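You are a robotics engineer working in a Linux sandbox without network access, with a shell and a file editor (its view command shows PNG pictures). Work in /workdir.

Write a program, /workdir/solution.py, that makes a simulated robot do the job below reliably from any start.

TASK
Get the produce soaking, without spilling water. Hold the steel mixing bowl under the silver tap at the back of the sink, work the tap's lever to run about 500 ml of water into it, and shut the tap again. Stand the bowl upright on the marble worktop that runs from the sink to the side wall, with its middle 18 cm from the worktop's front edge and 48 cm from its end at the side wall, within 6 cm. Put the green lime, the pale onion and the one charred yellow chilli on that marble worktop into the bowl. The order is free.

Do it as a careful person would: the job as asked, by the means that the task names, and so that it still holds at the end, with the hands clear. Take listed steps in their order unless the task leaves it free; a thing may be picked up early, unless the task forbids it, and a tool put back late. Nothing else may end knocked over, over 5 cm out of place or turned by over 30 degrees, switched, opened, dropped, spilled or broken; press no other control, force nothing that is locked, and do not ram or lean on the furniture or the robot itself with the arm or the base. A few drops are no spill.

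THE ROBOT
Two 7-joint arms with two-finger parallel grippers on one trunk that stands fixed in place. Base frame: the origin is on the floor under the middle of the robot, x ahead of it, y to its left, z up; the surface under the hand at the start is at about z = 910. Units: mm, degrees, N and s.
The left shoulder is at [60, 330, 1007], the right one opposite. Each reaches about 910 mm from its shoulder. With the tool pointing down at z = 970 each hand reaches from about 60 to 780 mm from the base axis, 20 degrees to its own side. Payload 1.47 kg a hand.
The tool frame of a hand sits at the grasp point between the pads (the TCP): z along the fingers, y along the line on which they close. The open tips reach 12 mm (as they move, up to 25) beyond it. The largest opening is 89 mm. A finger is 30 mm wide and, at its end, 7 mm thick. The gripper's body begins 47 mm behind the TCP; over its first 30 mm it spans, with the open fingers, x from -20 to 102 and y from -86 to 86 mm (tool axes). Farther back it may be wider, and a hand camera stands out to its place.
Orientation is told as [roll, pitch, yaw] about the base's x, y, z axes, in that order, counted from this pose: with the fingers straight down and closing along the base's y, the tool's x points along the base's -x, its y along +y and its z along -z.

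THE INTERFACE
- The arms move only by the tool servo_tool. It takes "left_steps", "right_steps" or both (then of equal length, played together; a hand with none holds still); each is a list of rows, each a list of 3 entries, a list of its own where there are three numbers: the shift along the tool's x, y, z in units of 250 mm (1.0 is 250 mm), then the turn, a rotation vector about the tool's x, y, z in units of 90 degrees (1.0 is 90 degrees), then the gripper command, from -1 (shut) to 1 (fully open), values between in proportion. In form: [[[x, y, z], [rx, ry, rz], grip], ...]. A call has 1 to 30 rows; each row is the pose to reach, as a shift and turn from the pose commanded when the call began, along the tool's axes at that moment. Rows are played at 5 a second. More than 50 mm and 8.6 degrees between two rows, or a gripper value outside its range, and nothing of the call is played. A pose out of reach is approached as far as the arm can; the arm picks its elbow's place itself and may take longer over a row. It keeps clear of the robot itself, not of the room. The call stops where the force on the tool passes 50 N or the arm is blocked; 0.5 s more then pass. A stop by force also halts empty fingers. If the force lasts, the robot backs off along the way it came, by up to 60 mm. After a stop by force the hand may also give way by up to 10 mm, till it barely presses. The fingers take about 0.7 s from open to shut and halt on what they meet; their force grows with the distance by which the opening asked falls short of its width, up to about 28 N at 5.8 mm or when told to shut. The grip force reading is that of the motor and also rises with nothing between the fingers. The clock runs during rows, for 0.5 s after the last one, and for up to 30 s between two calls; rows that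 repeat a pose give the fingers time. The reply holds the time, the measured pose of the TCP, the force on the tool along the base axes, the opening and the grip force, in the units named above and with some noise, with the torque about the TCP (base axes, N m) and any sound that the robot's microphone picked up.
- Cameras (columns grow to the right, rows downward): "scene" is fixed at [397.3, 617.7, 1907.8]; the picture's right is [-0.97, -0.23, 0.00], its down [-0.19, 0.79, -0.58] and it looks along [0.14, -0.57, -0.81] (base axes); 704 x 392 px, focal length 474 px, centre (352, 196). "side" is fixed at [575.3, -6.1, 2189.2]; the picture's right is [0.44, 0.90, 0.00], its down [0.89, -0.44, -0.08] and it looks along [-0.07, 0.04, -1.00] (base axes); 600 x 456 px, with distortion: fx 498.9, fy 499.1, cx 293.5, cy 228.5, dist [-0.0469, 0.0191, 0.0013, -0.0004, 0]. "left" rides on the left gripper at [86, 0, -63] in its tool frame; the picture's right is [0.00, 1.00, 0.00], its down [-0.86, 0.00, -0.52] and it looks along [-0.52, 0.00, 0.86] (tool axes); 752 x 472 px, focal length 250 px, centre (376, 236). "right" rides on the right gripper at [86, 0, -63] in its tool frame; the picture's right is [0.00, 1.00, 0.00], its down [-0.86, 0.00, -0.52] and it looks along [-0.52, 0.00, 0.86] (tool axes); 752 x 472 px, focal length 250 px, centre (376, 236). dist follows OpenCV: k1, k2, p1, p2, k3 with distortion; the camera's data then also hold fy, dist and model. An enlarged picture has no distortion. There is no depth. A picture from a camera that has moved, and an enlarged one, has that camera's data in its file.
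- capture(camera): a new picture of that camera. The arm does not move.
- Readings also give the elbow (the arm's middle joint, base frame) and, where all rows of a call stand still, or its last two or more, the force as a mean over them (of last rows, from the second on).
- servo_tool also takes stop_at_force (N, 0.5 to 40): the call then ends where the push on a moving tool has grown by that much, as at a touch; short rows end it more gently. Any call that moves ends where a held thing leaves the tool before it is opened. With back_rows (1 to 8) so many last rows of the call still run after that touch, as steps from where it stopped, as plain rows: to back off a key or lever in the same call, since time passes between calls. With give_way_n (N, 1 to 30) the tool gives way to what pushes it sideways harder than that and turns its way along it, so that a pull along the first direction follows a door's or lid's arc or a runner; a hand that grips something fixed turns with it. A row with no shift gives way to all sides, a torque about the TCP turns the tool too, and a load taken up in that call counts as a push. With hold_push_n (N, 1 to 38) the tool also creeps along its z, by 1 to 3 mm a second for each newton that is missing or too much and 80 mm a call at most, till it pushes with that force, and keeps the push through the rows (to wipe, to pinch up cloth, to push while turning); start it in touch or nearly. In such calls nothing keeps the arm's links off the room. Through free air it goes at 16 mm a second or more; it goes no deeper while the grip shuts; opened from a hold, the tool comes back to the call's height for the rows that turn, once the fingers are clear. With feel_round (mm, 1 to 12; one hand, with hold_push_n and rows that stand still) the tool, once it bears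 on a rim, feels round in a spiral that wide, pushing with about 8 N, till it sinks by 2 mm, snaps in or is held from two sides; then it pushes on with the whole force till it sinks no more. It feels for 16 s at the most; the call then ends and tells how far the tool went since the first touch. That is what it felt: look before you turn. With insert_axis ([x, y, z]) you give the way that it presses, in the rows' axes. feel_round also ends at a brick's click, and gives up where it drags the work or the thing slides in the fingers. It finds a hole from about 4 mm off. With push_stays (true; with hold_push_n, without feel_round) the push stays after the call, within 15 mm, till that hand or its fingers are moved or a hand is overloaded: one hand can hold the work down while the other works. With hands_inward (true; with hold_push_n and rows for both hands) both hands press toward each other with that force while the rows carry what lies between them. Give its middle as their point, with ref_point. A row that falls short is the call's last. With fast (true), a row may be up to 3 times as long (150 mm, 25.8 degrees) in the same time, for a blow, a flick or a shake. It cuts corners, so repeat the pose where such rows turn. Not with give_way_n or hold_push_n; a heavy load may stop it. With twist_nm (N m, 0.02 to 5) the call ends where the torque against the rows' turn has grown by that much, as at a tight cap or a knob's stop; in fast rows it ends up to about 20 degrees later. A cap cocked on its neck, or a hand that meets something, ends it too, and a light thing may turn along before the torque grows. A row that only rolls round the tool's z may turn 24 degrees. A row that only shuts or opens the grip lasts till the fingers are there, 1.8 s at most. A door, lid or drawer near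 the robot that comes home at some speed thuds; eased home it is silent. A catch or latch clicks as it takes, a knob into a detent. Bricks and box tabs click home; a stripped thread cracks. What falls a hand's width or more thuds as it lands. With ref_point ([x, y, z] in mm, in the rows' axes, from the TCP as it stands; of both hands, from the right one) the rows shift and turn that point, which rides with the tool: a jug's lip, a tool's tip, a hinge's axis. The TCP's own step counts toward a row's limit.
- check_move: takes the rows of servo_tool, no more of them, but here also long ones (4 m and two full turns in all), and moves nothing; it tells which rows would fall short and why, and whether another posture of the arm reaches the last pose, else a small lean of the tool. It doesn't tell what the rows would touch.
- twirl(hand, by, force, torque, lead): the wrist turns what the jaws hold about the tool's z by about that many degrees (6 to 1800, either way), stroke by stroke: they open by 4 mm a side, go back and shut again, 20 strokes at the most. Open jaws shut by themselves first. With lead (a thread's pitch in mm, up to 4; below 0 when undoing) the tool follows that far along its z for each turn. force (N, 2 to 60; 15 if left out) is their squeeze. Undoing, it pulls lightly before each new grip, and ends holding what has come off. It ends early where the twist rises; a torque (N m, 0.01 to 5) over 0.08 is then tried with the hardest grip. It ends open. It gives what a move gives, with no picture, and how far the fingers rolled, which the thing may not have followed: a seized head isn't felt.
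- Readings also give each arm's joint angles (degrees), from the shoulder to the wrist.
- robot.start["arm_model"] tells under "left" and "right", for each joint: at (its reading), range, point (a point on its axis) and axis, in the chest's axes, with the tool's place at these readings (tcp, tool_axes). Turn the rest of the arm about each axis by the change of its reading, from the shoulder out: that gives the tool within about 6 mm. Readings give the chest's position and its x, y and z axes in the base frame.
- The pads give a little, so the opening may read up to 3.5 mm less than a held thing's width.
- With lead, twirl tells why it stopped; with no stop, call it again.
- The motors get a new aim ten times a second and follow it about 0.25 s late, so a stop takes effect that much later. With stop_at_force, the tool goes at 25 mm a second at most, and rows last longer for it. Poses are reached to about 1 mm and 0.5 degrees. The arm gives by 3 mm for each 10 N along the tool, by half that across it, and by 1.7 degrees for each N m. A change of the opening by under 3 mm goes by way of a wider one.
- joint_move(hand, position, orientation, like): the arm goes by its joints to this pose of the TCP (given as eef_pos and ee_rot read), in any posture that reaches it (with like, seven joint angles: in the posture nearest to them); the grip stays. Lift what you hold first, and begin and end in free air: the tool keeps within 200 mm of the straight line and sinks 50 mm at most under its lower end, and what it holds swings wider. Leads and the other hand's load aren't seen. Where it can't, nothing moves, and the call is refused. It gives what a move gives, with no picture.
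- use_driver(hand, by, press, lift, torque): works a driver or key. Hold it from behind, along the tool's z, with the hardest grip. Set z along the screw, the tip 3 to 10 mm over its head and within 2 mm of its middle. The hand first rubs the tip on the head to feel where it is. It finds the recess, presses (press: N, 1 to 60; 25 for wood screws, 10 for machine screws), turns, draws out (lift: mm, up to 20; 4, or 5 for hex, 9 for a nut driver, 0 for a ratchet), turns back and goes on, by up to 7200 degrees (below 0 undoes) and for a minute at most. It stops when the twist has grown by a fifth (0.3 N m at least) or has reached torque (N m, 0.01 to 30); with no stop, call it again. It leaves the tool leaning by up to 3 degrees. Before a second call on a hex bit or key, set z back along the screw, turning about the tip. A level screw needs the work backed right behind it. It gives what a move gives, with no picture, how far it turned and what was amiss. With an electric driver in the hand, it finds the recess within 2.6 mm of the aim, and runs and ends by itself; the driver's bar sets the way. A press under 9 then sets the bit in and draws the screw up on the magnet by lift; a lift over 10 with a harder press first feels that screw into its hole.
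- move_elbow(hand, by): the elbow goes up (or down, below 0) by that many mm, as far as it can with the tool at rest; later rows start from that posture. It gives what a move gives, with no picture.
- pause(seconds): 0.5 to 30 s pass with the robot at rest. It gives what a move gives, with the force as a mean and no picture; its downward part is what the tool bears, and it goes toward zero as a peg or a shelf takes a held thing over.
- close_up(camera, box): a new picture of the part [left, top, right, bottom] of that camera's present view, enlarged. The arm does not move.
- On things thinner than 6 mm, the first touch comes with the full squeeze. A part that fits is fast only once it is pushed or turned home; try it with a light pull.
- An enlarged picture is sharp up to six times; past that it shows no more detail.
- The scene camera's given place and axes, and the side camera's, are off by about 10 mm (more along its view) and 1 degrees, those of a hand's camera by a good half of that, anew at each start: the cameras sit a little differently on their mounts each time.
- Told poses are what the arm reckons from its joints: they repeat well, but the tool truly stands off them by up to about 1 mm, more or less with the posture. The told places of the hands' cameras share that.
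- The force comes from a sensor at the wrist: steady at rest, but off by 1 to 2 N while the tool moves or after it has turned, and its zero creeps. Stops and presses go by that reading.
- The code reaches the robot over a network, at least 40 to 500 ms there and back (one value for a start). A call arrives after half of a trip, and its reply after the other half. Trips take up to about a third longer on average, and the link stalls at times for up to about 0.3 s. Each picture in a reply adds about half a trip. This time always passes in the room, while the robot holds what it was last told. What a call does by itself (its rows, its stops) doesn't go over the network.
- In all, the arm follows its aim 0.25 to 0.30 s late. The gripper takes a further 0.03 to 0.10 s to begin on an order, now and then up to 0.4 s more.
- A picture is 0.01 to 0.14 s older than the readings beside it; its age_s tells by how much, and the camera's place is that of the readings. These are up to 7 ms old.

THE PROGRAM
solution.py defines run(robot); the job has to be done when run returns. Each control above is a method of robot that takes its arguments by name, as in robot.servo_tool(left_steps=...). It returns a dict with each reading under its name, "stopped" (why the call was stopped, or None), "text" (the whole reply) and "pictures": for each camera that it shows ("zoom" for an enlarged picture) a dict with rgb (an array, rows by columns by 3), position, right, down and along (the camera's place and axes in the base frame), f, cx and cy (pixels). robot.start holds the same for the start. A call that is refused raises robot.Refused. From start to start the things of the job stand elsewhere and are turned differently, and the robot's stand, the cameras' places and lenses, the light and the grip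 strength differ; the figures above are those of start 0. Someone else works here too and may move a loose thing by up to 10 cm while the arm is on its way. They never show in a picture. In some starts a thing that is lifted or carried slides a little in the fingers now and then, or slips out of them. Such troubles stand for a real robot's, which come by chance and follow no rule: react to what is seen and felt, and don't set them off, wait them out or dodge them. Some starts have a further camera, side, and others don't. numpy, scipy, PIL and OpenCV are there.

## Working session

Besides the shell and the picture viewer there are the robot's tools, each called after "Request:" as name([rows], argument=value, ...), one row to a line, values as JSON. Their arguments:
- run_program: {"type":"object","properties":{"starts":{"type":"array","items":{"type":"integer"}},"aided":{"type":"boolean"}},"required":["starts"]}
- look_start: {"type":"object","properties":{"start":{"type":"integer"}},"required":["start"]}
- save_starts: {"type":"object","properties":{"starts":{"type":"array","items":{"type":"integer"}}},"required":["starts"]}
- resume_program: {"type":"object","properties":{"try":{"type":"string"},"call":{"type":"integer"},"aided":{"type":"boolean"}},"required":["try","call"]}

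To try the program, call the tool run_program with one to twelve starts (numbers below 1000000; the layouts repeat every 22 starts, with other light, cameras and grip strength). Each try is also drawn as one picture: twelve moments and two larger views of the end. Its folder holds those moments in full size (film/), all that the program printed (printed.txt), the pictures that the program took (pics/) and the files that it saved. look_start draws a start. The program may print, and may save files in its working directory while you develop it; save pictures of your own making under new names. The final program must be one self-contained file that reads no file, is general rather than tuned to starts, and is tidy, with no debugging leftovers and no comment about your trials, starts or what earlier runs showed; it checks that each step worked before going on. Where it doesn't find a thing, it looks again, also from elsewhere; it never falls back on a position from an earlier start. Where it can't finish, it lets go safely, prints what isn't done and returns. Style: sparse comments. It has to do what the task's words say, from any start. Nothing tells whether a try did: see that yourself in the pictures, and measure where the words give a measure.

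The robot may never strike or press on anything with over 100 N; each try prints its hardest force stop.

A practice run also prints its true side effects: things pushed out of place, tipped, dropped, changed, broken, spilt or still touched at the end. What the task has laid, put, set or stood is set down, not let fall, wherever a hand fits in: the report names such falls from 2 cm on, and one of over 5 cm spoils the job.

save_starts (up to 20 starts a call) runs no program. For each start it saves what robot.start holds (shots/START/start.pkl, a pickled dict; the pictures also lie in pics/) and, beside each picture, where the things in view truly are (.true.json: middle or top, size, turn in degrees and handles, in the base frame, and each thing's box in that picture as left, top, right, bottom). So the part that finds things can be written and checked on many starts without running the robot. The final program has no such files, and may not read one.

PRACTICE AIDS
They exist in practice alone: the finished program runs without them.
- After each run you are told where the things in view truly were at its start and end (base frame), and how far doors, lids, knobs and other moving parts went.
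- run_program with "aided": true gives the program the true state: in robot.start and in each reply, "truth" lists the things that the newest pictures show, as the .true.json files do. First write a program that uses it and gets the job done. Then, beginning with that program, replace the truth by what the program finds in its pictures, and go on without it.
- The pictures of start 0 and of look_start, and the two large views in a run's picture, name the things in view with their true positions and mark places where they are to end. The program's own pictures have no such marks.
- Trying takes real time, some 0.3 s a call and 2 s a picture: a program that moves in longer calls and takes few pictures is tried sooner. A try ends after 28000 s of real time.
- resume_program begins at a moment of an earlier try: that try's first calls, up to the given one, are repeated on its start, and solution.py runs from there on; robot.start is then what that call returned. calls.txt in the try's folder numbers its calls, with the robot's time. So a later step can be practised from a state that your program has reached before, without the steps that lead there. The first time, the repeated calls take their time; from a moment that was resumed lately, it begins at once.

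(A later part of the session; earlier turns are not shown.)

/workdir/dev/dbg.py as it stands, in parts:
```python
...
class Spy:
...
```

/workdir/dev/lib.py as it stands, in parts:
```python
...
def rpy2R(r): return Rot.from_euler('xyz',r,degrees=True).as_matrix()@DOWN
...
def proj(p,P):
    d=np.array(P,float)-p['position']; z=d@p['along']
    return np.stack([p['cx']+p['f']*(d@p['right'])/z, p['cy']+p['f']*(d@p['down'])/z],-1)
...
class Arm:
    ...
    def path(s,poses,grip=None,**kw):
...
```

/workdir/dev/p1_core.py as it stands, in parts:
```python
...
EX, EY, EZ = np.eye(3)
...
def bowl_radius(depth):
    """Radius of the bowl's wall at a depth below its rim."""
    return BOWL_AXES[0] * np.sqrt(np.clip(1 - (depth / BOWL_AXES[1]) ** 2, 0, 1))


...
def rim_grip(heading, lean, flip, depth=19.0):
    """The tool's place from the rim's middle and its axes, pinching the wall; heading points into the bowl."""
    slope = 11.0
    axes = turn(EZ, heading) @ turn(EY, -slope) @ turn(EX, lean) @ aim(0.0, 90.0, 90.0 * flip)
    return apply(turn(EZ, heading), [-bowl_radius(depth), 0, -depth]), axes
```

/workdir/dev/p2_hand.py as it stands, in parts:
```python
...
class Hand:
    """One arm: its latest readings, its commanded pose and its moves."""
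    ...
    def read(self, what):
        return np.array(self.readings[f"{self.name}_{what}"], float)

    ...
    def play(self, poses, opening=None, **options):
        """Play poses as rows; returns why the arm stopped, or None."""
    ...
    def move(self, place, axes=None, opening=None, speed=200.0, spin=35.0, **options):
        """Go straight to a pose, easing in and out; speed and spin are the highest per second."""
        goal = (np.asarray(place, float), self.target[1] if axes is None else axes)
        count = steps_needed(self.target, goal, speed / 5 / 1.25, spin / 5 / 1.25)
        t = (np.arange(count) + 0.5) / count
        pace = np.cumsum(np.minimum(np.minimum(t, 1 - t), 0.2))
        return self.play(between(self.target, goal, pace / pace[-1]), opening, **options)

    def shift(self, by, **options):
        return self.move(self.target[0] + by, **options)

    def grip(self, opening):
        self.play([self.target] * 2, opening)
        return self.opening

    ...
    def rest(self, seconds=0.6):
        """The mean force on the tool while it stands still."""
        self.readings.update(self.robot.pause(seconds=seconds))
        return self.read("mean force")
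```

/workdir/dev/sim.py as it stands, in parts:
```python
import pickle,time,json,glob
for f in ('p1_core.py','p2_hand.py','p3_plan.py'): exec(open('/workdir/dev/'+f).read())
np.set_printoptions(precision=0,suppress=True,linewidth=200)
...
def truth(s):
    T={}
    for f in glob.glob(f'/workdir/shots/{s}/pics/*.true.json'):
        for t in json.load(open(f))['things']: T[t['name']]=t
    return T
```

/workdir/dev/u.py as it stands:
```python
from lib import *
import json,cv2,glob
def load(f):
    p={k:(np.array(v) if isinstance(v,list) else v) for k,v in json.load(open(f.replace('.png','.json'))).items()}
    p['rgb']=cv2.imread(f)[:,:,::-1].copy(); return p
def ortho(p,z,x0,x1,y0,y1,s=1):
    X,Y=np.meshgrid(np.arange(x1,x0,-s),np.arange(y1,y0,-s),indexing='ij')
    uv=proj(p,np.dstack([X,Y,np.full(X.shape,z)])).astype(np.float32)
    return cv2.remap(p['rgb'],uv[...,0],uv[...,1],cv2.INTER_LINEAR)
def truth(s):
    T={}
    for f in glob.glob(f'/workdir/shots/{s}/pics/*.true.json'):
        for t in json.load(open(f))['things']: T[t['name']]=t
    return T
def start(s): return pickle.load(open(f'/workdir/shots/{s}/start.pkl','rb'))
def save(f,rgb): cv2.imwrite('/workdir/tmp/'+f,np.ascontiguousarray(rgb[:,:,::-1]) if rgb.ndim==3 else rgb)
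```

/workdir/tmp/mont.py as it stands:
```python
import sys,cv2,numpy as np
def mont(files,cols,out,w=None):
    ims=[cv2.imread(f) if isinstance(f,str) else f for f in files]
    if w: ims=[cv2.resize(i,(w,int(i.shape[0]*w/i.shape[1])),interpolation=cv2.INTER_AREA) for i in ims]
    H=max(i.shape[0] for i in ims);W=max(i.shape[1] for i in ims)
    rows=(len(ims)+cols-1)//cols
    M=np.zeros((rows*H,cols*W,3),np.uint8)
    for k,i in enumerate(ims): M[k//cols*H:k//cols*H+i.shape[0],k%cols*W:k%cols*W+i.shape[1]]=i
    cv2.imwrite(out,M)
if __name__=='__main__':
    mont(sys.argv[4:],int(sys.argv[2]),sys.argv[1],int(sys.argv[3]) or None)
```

View /workdir/tmp/m1.png

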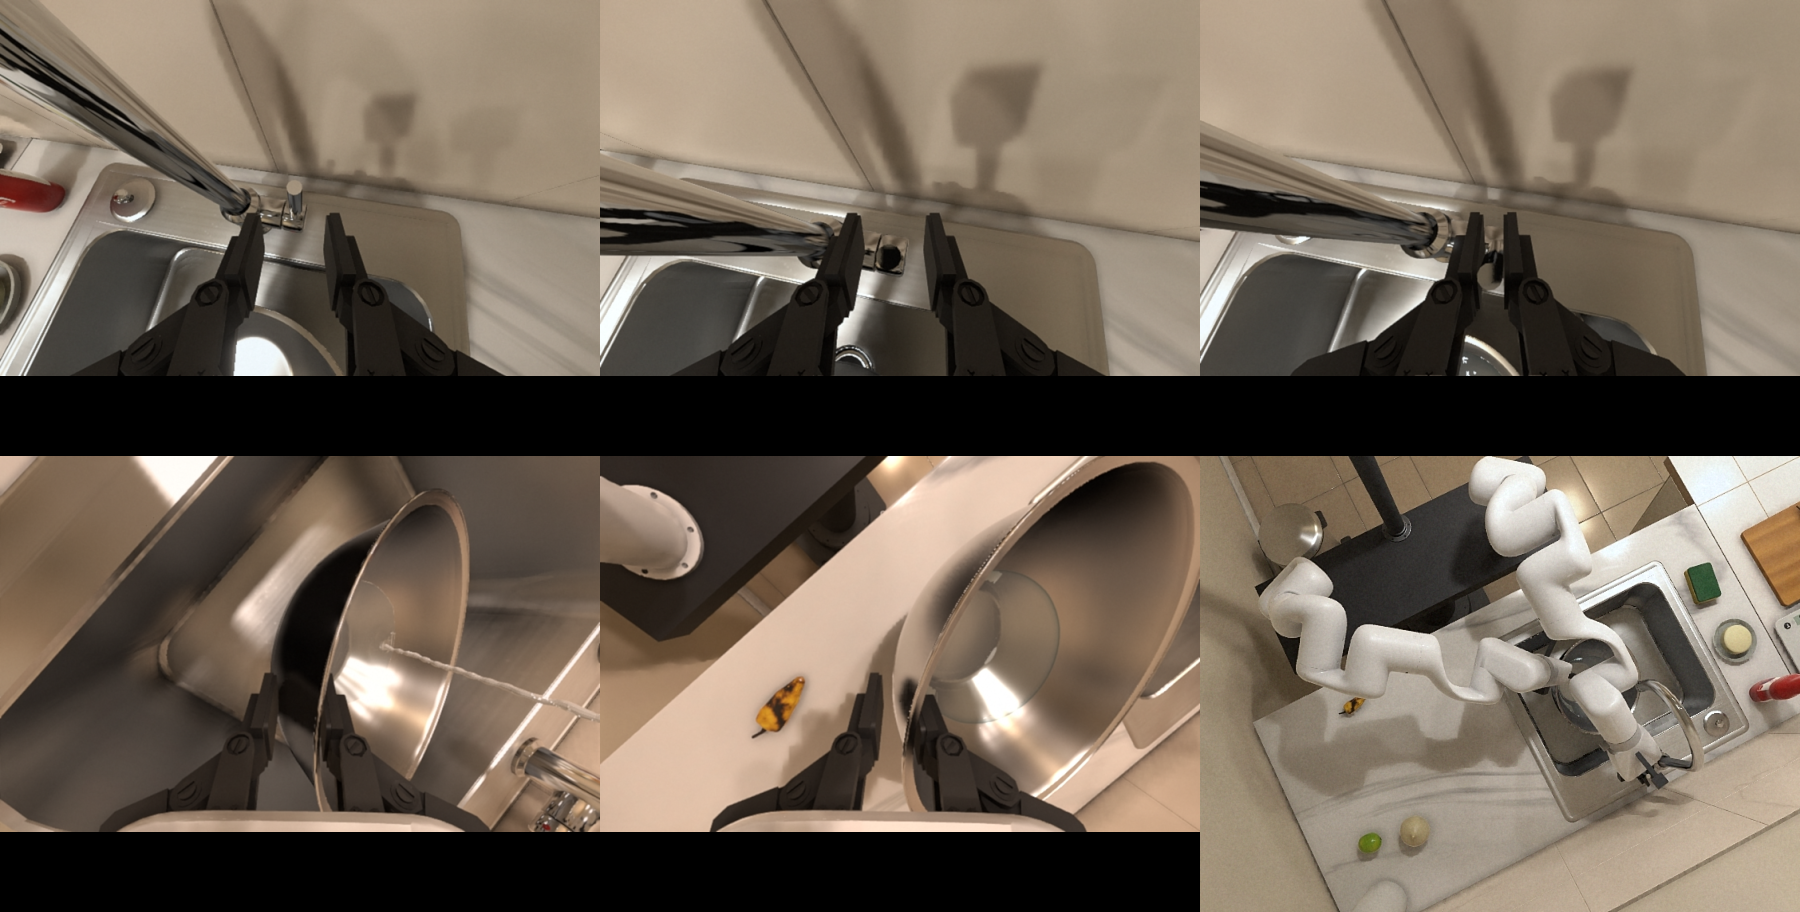

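```bash
cd /workdir/dev; python3 - <<'E'
s=open('p1_core.py').read()
s=s.replace("slope = 11.0","slope = 2 + np.degrees(np.arctan(bowl_radius(depth + 6) - bowl_radius(depth + 7)))")
open('p1_core.py','w').write(s)
E
cat > e4.py <<'E'

def run(robot):
    robot=Spy(robot); rd=dict(robot.start); L=Hand(robot,'left',rd); R=Hand(robot,'right',rd)
    def bowl():
        robot.capture(camera='right'); t=robot.truth['steel mixing bowl']; print('BOWL',t['centre'],t['tilt']); return np.array(t['centre'][:2]+[1035.])
    for lean,depth in ((0,30),(0,36),(0,42),(0,47),(12,38),(0,19),(0,10)):
        C=bowl()
        d,A=rim_grip(40.,lean,-1,depth); print('TRY',lean,depth)
        R.move(C+d-90*A[:,2],A,50)
        R.move(C+d,speed=100); R.rest(); R.grip(0); R.rest()
        R.shift(80*EZ,speed=60); R.rest(1); bowl()
        P=R.target
        R.play([(P[0]+[0,0,z],P[1]) for z in (45,0,45,0,45,0)]); R.rest(3); bowl()
        R.shift(-80*EZ,speed=40); R.grip(50); R.move(C+d-90*A[:,2])
E
cat p1_core.py p2_hand.py dbg.py e4.py > ../solution.py
```

```text
(no output)
```

Request:
resume_program(try="009_start0", call=74, aided=true)

```text
start 0: the program ran to its end; ended at 280 s after 105 calls; force stops 0; side effects: none; picture: runs/010_start0/film.png
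truly, at the start (base frame, mm): steel mixing bowl middle [541.0, -62.0, 972.0], turned 8.0 degrees; sink unit worktop top [585.0, -270.0, 910.0], turned -90.0 degrees; roasted chilli middle [355.0, -305.0, 920.0], turned 103.0 degrees; lime middle [686.0, -413.0, 934.0]; onion middle [708.0, -298.0, 949.0], turned 102.0 degrees
truly, at the end (base frame, mm): steel mixing bowl middle [374.0, -159.0, 972.0], turned 7.0 degrees; sink unit worktop top [585.0, -270.0, 910.0], turned -90.0 degrees; roasted chilli middle [355.0, -305.0, 920.0], turned 103.0 degrees; lime middle [686.0, -413.0, 934.0]; onion middle [708.0, -298.0, 949.0], turned 102.0 degrees; sponge middle [480.0, 650.0, 926.0]; tap spout middle [747.0, 318.0, 1182.0], turned to 0.0 degrees (shut 0.0, open 60.0); dish soap block middle [650.0, 655.0, 928.0], turned -90.0 degrees; soap dish middle [650.0, 655.0, 918.0], turned -90.0 degrees
truly, parts that move: tap spout turns from 0 (shut) to 60 (open) degrees: 0 at the start, 0 to 0 on the way, 0 at the end; tap lever turns from 0 (shut) to 40 (open) degrees: 0 at the start, 0 to 16.9 on the way, 1.2 at the end

 #85 servo r t244.5 p [ 362 -162 1093] F [-0.5, -0.7, -8.5] T [-0.42, 0.61, 0.02] o 24.0 27.8 q [  -7  -39   23  130   20   77 -120]
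 #86 pause r t248.2 p [ 362 -162 1093] F [-0.28, -0.47, -8.22] T [-0.47, 0.63, 0.01] o 24.0 28.1 q [  -7  -39   24  130   20   77 -120]
BOWL [430.0, -110.0, 1002.0] 29
 #88 servo r t251.9 p [ 362 -162 1013] F [-0.8, -1.1, -2.0] T [0.06, 0.04, -0.01] o 14.8 26.7 q [  -5  -41   26  144   24   64 -121]
 #89 servo r t254.2 p [ 361 -163 1013] F [-0.47, -0.51, -0.34] T [0.1, -0.02, 0.02] o 50.5 0.0 q [  -5  -40   26  143   24   65 -121]
 #90 servo r t255.5 p [ 348 -174 1102] F [-0.3, -0.7, 0.0] T [0.12, -0.02, 0.01] o 50.0 0.0 q [  -7  -43   21  131   20   80 -121]
BOWL [453.0, -91.0, 972.0] 0
TRY 0 10
 #92 servo r t256.8 p [ 351 -177 1111] F [-0.3, -0.4, -0.3] T [0.08, -0.04, 0.01] o 50.5 0.2 q [  -8  -39   22  126   18   84 -120]
 #93 servo r t258.8 p [ 360 -169 1022] F [-0.5, -0.4, 0.1] T [0.07, -0.04, 0.0] o 50.0 0.0 q [  -7  -38   27  139   21   69 -120]
 #94 pause r t260.1 p [ 360 -169 1022] F [-0.3, -0.34, -0.05] T [0.06, -0.03, 0.01] o 50.5 0.0 q [  -7  -38   27  140   21   69 -120]
 #95 servo r t261.6 p [ 360 -169 1021] F [-0.78, -0.83, -0.05] T [0.11, -0.03, 0.02] o 14.0 28.0 q [  -7  -38   27  140   21   69 -120]
 #96 pause r t262.9 p [ 360 -169 1022] F [-1.17, -1.24, 0.0] T [0.11, -0.03, 0.02] o 14.0 28.0 q [  -7  -38   27  140   21   69 -120]
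 #97 servo r t265.5 p [ 361 -169 1102] F [0.0, -0.2, -7.7] T [-0.42, 0.51, 0.01] o 24.8 27.6 q [  -8  -37   24  126   18   82 -119]
 #98 pause r t267.2 p [ 361 -169 1102] F [-0.31, -0.43, -7.49] T [-0.35, 0.48, 0.02] o 24.8 28.3 q [  -8  -37   24  126   18   82 -119]
BOWL [424.0, -114.0, 991.0] 31
 #100 servo r t269.5 p [ 363 -168 1135] F [0.2, -0.5, -0.8] T [0.1, 0.0, 0.02] o 0.0 23.1 q [  -7  -36   22  120   17   85 -118] stopped in row 6 (right hand): the held thing left the tool; the commanded pose is now the measured one
 #101 pause r t273.2 p [ 362 -168 1134] F [-0.24, -0.5, -0.04] T [0.09, -0.01, 0.01] o 0.0 22.0 q [  -7  -36   22  120   17   85 -118]
BOWL [374.0, -159.0, 972.0] 0
 #103 servo r t276.8 p [ 362 -168 1054] F [-0.3, -0.5, 0.0] T [0.1, -0.03, 0.02] o 0.0 23.2 q [  -6  -38   25  135   19   74 -120]
 #104 servo r t278.4 p [ 362 -168 1054] F [-0.28, -0.47, -0.05] T [0.08, -0.02, 0.02] o 50.0 0.0 q [  -6  -38   25  135   19   74 -120]
 #105 servo r t279.5 p [ 349 -178 1114] F [-0.2, -0.6, -0.3] T [0.1, -0.03, 0.01] o 50.0 0.0 q [  -6  -39   21  126   17   84 -119]
```

```bash
cd /workdir; grep -E 'TRY|BOWL|pause|joint' runs/010_start0/printed.txt | sed 's/ q \[[^]]*\]$//' | head -48; python3 tmp/mont.py tmp/m1.png 2 600 $(ls runs/010_start0/pics/*right.png | tail -n 21 | sed -n '6p;9p')
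```

```text
BOWL [455.0, -82.0, 972.0] 0
TRY 0 30
 #4 pause r t106.0 p [ 364 -159 1005] F [-0.14, -0.15, 0.14] T [0.01, 0.0, 0.02] o 50.5 0.0
 #6 pause r t108.8 p [ 364 -159 1004] F [-1.39, 0.96, 0.05] T [-0.31, 0.37, 0.17] o 16.5 27.2
 #8 pause r t113.1 p [ 364 -159 1084] F [0.04, -0.31, -8.27] T [-0.53, 0.72, 0.02] o 20.8 27.8
BOWL [440.0, -96.0, 1015.0] 20
 #11 pause r t119.3 p [ 364 -160 1084] F [-0.12, -0.15, -8.35] T [-0.54, 0.69, 0.01] o 20.8 28.0
BOWL [441.0, -96.0, 1016.0] 20
BOWL [454.0, -85.0, 972.0] 0
TRY 0 36
 #19 pause r t130.3 p [ 364 -161  999] F [-0.32, -0.29, 0.03] T [0.07, -0.04, 0.01] o 50.5 0.1
 #21 pause r t133.2 p [ 364 -161  998] F [-1.25, 1.18, 0.0] T [-0.23, 0.15, 0.22] o 15.5 27.1
 #23 pause r t137.7 p [ 364 -161 1079] F [-0.23, -0.22, -8.31] T [-0.54, 0.7, 0.01] o 18.8 26.4
BOWL [443.0, -94.0, 1021.0] 16
 #26 pause r t143.6 p [ 364 -161 1079] F [-0.3, -0.27, -8.23] T [-0.52, 0.69, 0.0] o 18.8 25.1
BOWL [447.0, -98.0, 1023.0] 16
BOWL [452.0, -93.0, 972.0] 0
TRY 0 42
 #34 pause r t155.7 p [ 364 -167  990] F [-0.31, -0.28, 0.04] T [0.05, -0.03, 0.01] o 49.5 0.2
 #36 pause r t158.6 p [ 364 -167  990] F [-0.46, -0.04, 0.02] T [0.14, -0.08, 0.02] o 11.5 27.3
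 #38 pause r t162.9 p [ 364 -168 1070] F [-0.24, -0.14, -6.26] T [-0.32, 0.47, 0.02] o 24.8 27.5
BOWL [444.0, -103.0, 985.0] 19
 #41 pause r t168.8 p [ 364 -168 1071] F [-0.57, -0.93, -3.21] T [-0.16, 0.22, -0.02] o 24.8 27.8
BOWL [445.0, -103.0, 985.0] 19
BOWL [462.0, -86.0, 972.0] 0
TRY 0 47
 #49 pause r t180.7 p [ 376 -160  990] F [-2.84, -2.54, 7.96] T [0.09, -0.05, 0.02] o 49.5 0.0
 #51 pause r t183.7 p [ 377 -160  990] F [-1.04, -1.23, 7.68] T [0.33, -0.34, 0.0] o 11.5 27.6
 #53 pause r t188.1 p [ 375 -160 1064] F [-0.35, -0.33, -8.38] T [-0.55, 0.67, 0.01] o 15.2 25.6
BOWL [458.0, -88.0, 1030.0] 7
 #56 pause r t194.9 p [ 376 -159 1064] F [-0.51, -0.33, -8.33] T [-0.54, 0.63, 0.01] o 15.2 25.8
BOWL [458.0, -88.0, 1030.0] 7
BOWL [460.0, -86.0, 972.0] 0
TRY 12 38
 #64 pause r t209.0 p [ 371 -161  994] F [0.27, -0.2, 1.26] T [0.0, -0.04, 0.0] o 49.5 0.0
 #66 pause r t211.8 p [ 371 -162  994] F [-1.1, -1.46, 0.16] T [-0.11, 0.09, -0.08] o 14.0 27.7
 #68 pause r t216.1 p [ 371 -162 1073] F [-0.34, -0.28, -8.27] T [-0.56, 0.65, -0.01] o 18.0 24.6
BOWL [449.0, -90.0, 1025.0] 14
 #71 pause r t222.0 p [ 371 -162 1074] F [-0.44, -0.16, -8.17] T [-0.62, 0.65, -0.01] o 18.5 25.1
BOWL [448.0, -89.0, 1025.0] 14
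BOWL [453.0, -85.0, 972.0] 0
TRY 0 19
 #79 pause r t234.2 p [ 362 -162 1013] F [-0.34, -0.42, 0.23] T [0.09, -0.05, 0.01] o 50.5 0.0
 #81 pause r t237.0 p [ 362 -162 1012] F [-1.67, -0.08, 0.24] T [0.07, -0.06, 0.18] o 13.5 27.8
 #83 pause r t242.1 p [ 362 -162 1093] F [-0.33, -0.45, -8.27] T [-0.45, 0.65, 0.01] o 24.0 27.5
BOWL [429.0, -110.0, 1002.0] 29
 #86 pause r t248.2 p [ 362 -162 1093] F [-0.28, -0.47, -8.22] T [-0.47, 0.63, 0.01] o 24.0 28.1
BOWL [430.0, -110.0, 1002.0] 29
```

View /workdir/tmp/m1.png

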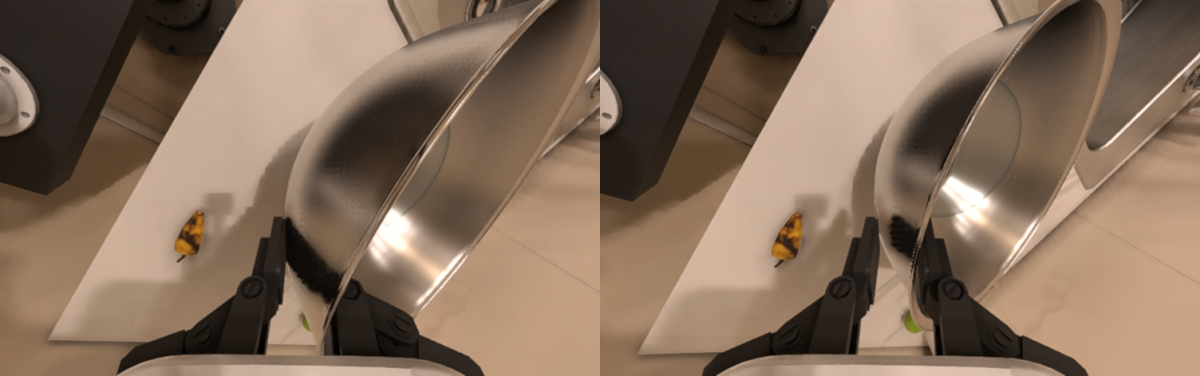

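```bash
cd /workdir/dev; sed -i 's/for lean,depth in .*/for lean,depth in ((0,44),(0,44),(0,42),(0,42),(0,45),(8,42),(0,44),(0,42)):/' e4.py; sed -i 's/rim_grip(40.,/rim_grip(np.random.uniform(30,50),/' e4.py; cat p1_core.py p2_hand.py dbg.py e4.py > ../solution.py; echo "    print('.'*2500)" >> ../solution.py
```

```text
(no output)
```

Request:
resume_program(try="009_start0", call=74, aided=true)

```text
start 0: the program ran to its end; ended at 310 s after 120 calls; force stops 0; side effects: none; picture: runs/011_start0/film.png
truly, at the start (base frame, mm): steel mixing bowl middle [541.0, -62.0, 972.0], turned 8.0 degrees; sink unit worktop top [585.0, -270.0, 910.0], turned -90.0 degrees; roasted chilli middle [355.0, -305.0, 920.0], turned 103.0 degrees; lime middle [686.0, -413.0, 934.0]; onion middle [708.0, -298.0, 949.0], turned 102.0 degrees
truly, at the end (base frame, mm): steel mixing bowl middle [421.0, -116.0, 972.0], turned 13.0 degrees; sink unit worktop top [585.0, -270.0, 910.0], turned -90.0 degrees; roasted chilli middle [355.0, -305.0, 920.0], turned 103.0 degrees; lime middle [686.0, -413.0, 934.0]; onion middle [708.0, -298.0, 949.0], turned 102.0 degrees; sponge middle [480.0, 650.0, 926.0]; tap spout middle [747.0, 318.0, 1182.0], turned to 0.0 degrees (shut 0.0, open 60.0); dish soap block middle [650.0, 655.0, 928.0], turned -90.0 degrees; soap dish middle [650.0, 655.0, 918.0], turned -90.0 degrees
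truly, parts that move: tap spout turns from 0 (shut) to 60 (open) degrees: 0 at the start, 0 to 0 on the way, 0 at the end
....................................................................................................................................................................................................................................................................................................................................................................................................................................................................................................................................................................................................................................................................................................................................................................................................................................................................................................................................................................................................................................................................................................................................................................................................................................................................................................................................................................................................................................................................................................................................................................................................................................................................................................................................................................................................................................................................................................................................................................................................................................................................................................................................................................................................................................................................................................................................................................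...............................................................................................................................................................................................................................
```

```bash
cd /workdir; grep -E 'TRY|BOWL|pause|joint' runs/011_start0/printed.txt | sed 's/ q \[[^]]*\]$//; s/pause r t[0-9.]* //; s/ T \[[^]]*\]//' | tr '\n' ' ' | sed 's/TRY/\nTRY/g'
```

```text
BOWL [455.0, -82.0, 972.0] 0 
TRY 0 44  #4 p [ 365 -155  991] F [-0.22, -0.17, 0.13] o 50.5 0.0  #6 p [ 365 -155  991] F [-0.39, 0.92, 0.07] o 14.8 26.4  #8 p [ 364 -156 1071] F [-0.22, -0.18, -8.3] o 17.2 25.5 BOWL [451.0, -90.0, 1032.0] 9  #11 p [ 365 -156 1071] F [-0.18, -0.17, -8.25] o 17.2 25.5 BOWL [452.0, -90.0, 1032.0] 9 BOWL [453.0, -88.0, 972.0] 0 
TRY 0 44  #19 p [ 367 -165  991] F [-0.29, -0.24, 0.06] o 50.0 0.1  #21 p [ 367 -165  990] F [-1.35, 0.81, 0.06] o 13.2 26.7  #23 p [ 366 -165 1070] F [-0.31, -0.3, -8.26] o 15.2 25.5 BOWL [451.0, -97.0, 1033.0] 9  #26 p [ 366 -165 1071] F [-0.35, -0.12, -8.19] o 15.2 25.6 BOWL [451.0, -97.0, 1034.0] 9 BOWL [450.0, -99.0, 972.0] 0 
TRY 0 42  #34 p [ 351 -160  993] F [-0.4, -0.3, 0.12] o 49.5 0.0  #36 p [ 352 -160  992] F [1.11, 0.79, 0.1] o 17.5 26.3  #38 p [ 351 -161 1073] F [-0.38, -0.37, -8.33] o 17.5 24.9 BOWL [444.0, -104.0, 1033.0] 10  #41 p [ 351 -161 1073] F [-0.36, -0.34, -8.28] o 17.5 25.2 BOWL [444.0, -104.0, 1032.0] 10 BOWL [440.0, -107.0, 972.0] 0 
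TRY 0 42  #49 p [ 341 -168  993] F [-0.44, -0.24, 0.04] o 50.5 0.0  #51 p [ 341 -168  992] F [1.31, 0.78, -0.1] o 17.2 26.5  #53 p [ 340 -168 1072] F [-0.54, -0.42, -8.28] o 17.5 25.6 BOWL [433.0, -112.0, 1031.0] 10  #56 p [ 340 -167 1074] F [-0.38, -0.37, -8.3] o 17.5 25.1 BOWL [433.0, -110.0, 1033.0] 10 BOWL [434.0, -110.0, 972.0] 0 
TRY 0 45  #64 p [ 358 -198  990] F [-0.19, -0.49, 1.06] o 50.5 0.0  #66 p [ 359 -197  990] F [1.4, -0.88, 1.57] o 14.0 27.2  #68 p [ 358 -197 1069] F [-0.27, -0.12, -8.27] o 17.2 25.3 BOWL [428.0, -113.0, 1031.0] 9  #71 p [ 358 -198 1069] F [-0.39, -0.21, -8.37] o 17.2 25.8 BOWL [428.0, -114.0, 1031.0] 9 BOWL [430.0, -113.0, 972.0] 0 
TRY 8 42  #79 p [ 332 -174  992] F [0.38, -1.28, 3.13] o 50.0 0.0  #81 p [ 332 -174  991] F [-2.08, -1.45, 0.59] o 15.5 28.1  #83 p [ 332 -174 1070] F [-0.38, -0.6, -8.17] o 17.5 25.9 BOWL [423.0, -116.0, 1031.0] 10  #86 p [ 332 -174 1070] F [-0.48, -0.48, -8.26] o 17.5 25.5 BOWL [423.0, -116.0, 1030.0] 11 BOWL [427.0, -109.0, 972.0] 0 
TRY 0 44  #94 p [ 336 -180  991] F [-1.13, -1.52, 3.73] o 50.5 0.0  #96 p [ 336 -179  991] F [-1.94, -1.27, 4.17] o 14.0 27.4  #98 p [ 336 -179 1068] F [-0.34, -0.56, -8.44] o 17.2 25.7 BOWL [424.0, -115.0, 1029.0] 9  #101 p [ 336 -180 1069] F [-0.42, -0.5, -8.35] o 17.5 25.6 BOWL [422.0, -114.0, 1029.0] 10 BOWL [424.0, -113.0, 972.0] 0 
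TRY 0 42  #109 p [ 330 -179  991] F [-0.32, -0.58, 0.02] o 49.5 0.0  #111 p [ 330 -179  990] F [-0.3, -0.37, -0.11] o 14.5 27.3  #113 p [ 330 -179 1070] F [-0.31, -0.44, -8.42] o 17.5 25.3 BOWL [419.0, -118.0, 1030.0] 10  #116 p [ 330 -180 1070] F [-0.24, -0.42, -8.4] o 17.5 25.3 BOWL [419.0, -118.0, 1030.0] 10 
```

```bash
cd /workdir/dev; cat > t9.py <<'E'
from u import *
import sys
sys.path.append('../tmp'); from mont import mont
ims=[]
for s,c in ((0,'right'),(9,'right'),(1,'left'),(7,'left')):
    S=start(s); p=S['pictures'][c]; R=rpy2R(S[c+'_ee_rot']); P=np.array(S[c+'_eef_pos'])
    print(R.T@(p['position']-P),R.T@p['along']*100)
    im=cv2.resize((255*(p['rgb'][:,:,::-1]/255)**.55).astype(np.uint8),None,fx=3,fy=3,interpolation=cv2.INTER_CUBIC)
    for sd in (-1,1):
        for y in (44.4,51.4):
            pts=np.array([[-15,sd*y,-25.5],[-15,sd*y,12],[15,sd*y,12],[15,sd*y,-25.5]])
            cv2.polylines(im,[(proj(p,pts@R.T+P)*3).astype(np.int32)],True,(0,0,255) if y<50 else (0,255,0),1)
    ims+= [im[260*3:450*3,160*3:300*3],im[260*3:450*3,450*3:590*3]]
mont(ims,4,'../tmp/m1.png')
E
python3 t9.py
```

```text
[ 86.21   0.04 -62.45] [-51.65   0.07  85.63]
[ 88.8   0.4 -61.3] [-51.66  -0.07  85.62]
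[ 87.29  -0.5  -62.85] [-51.66   0.    85.63]
[ 86.6    1.06 -62.8 ] [-51.78  -0.07  85.56]
```

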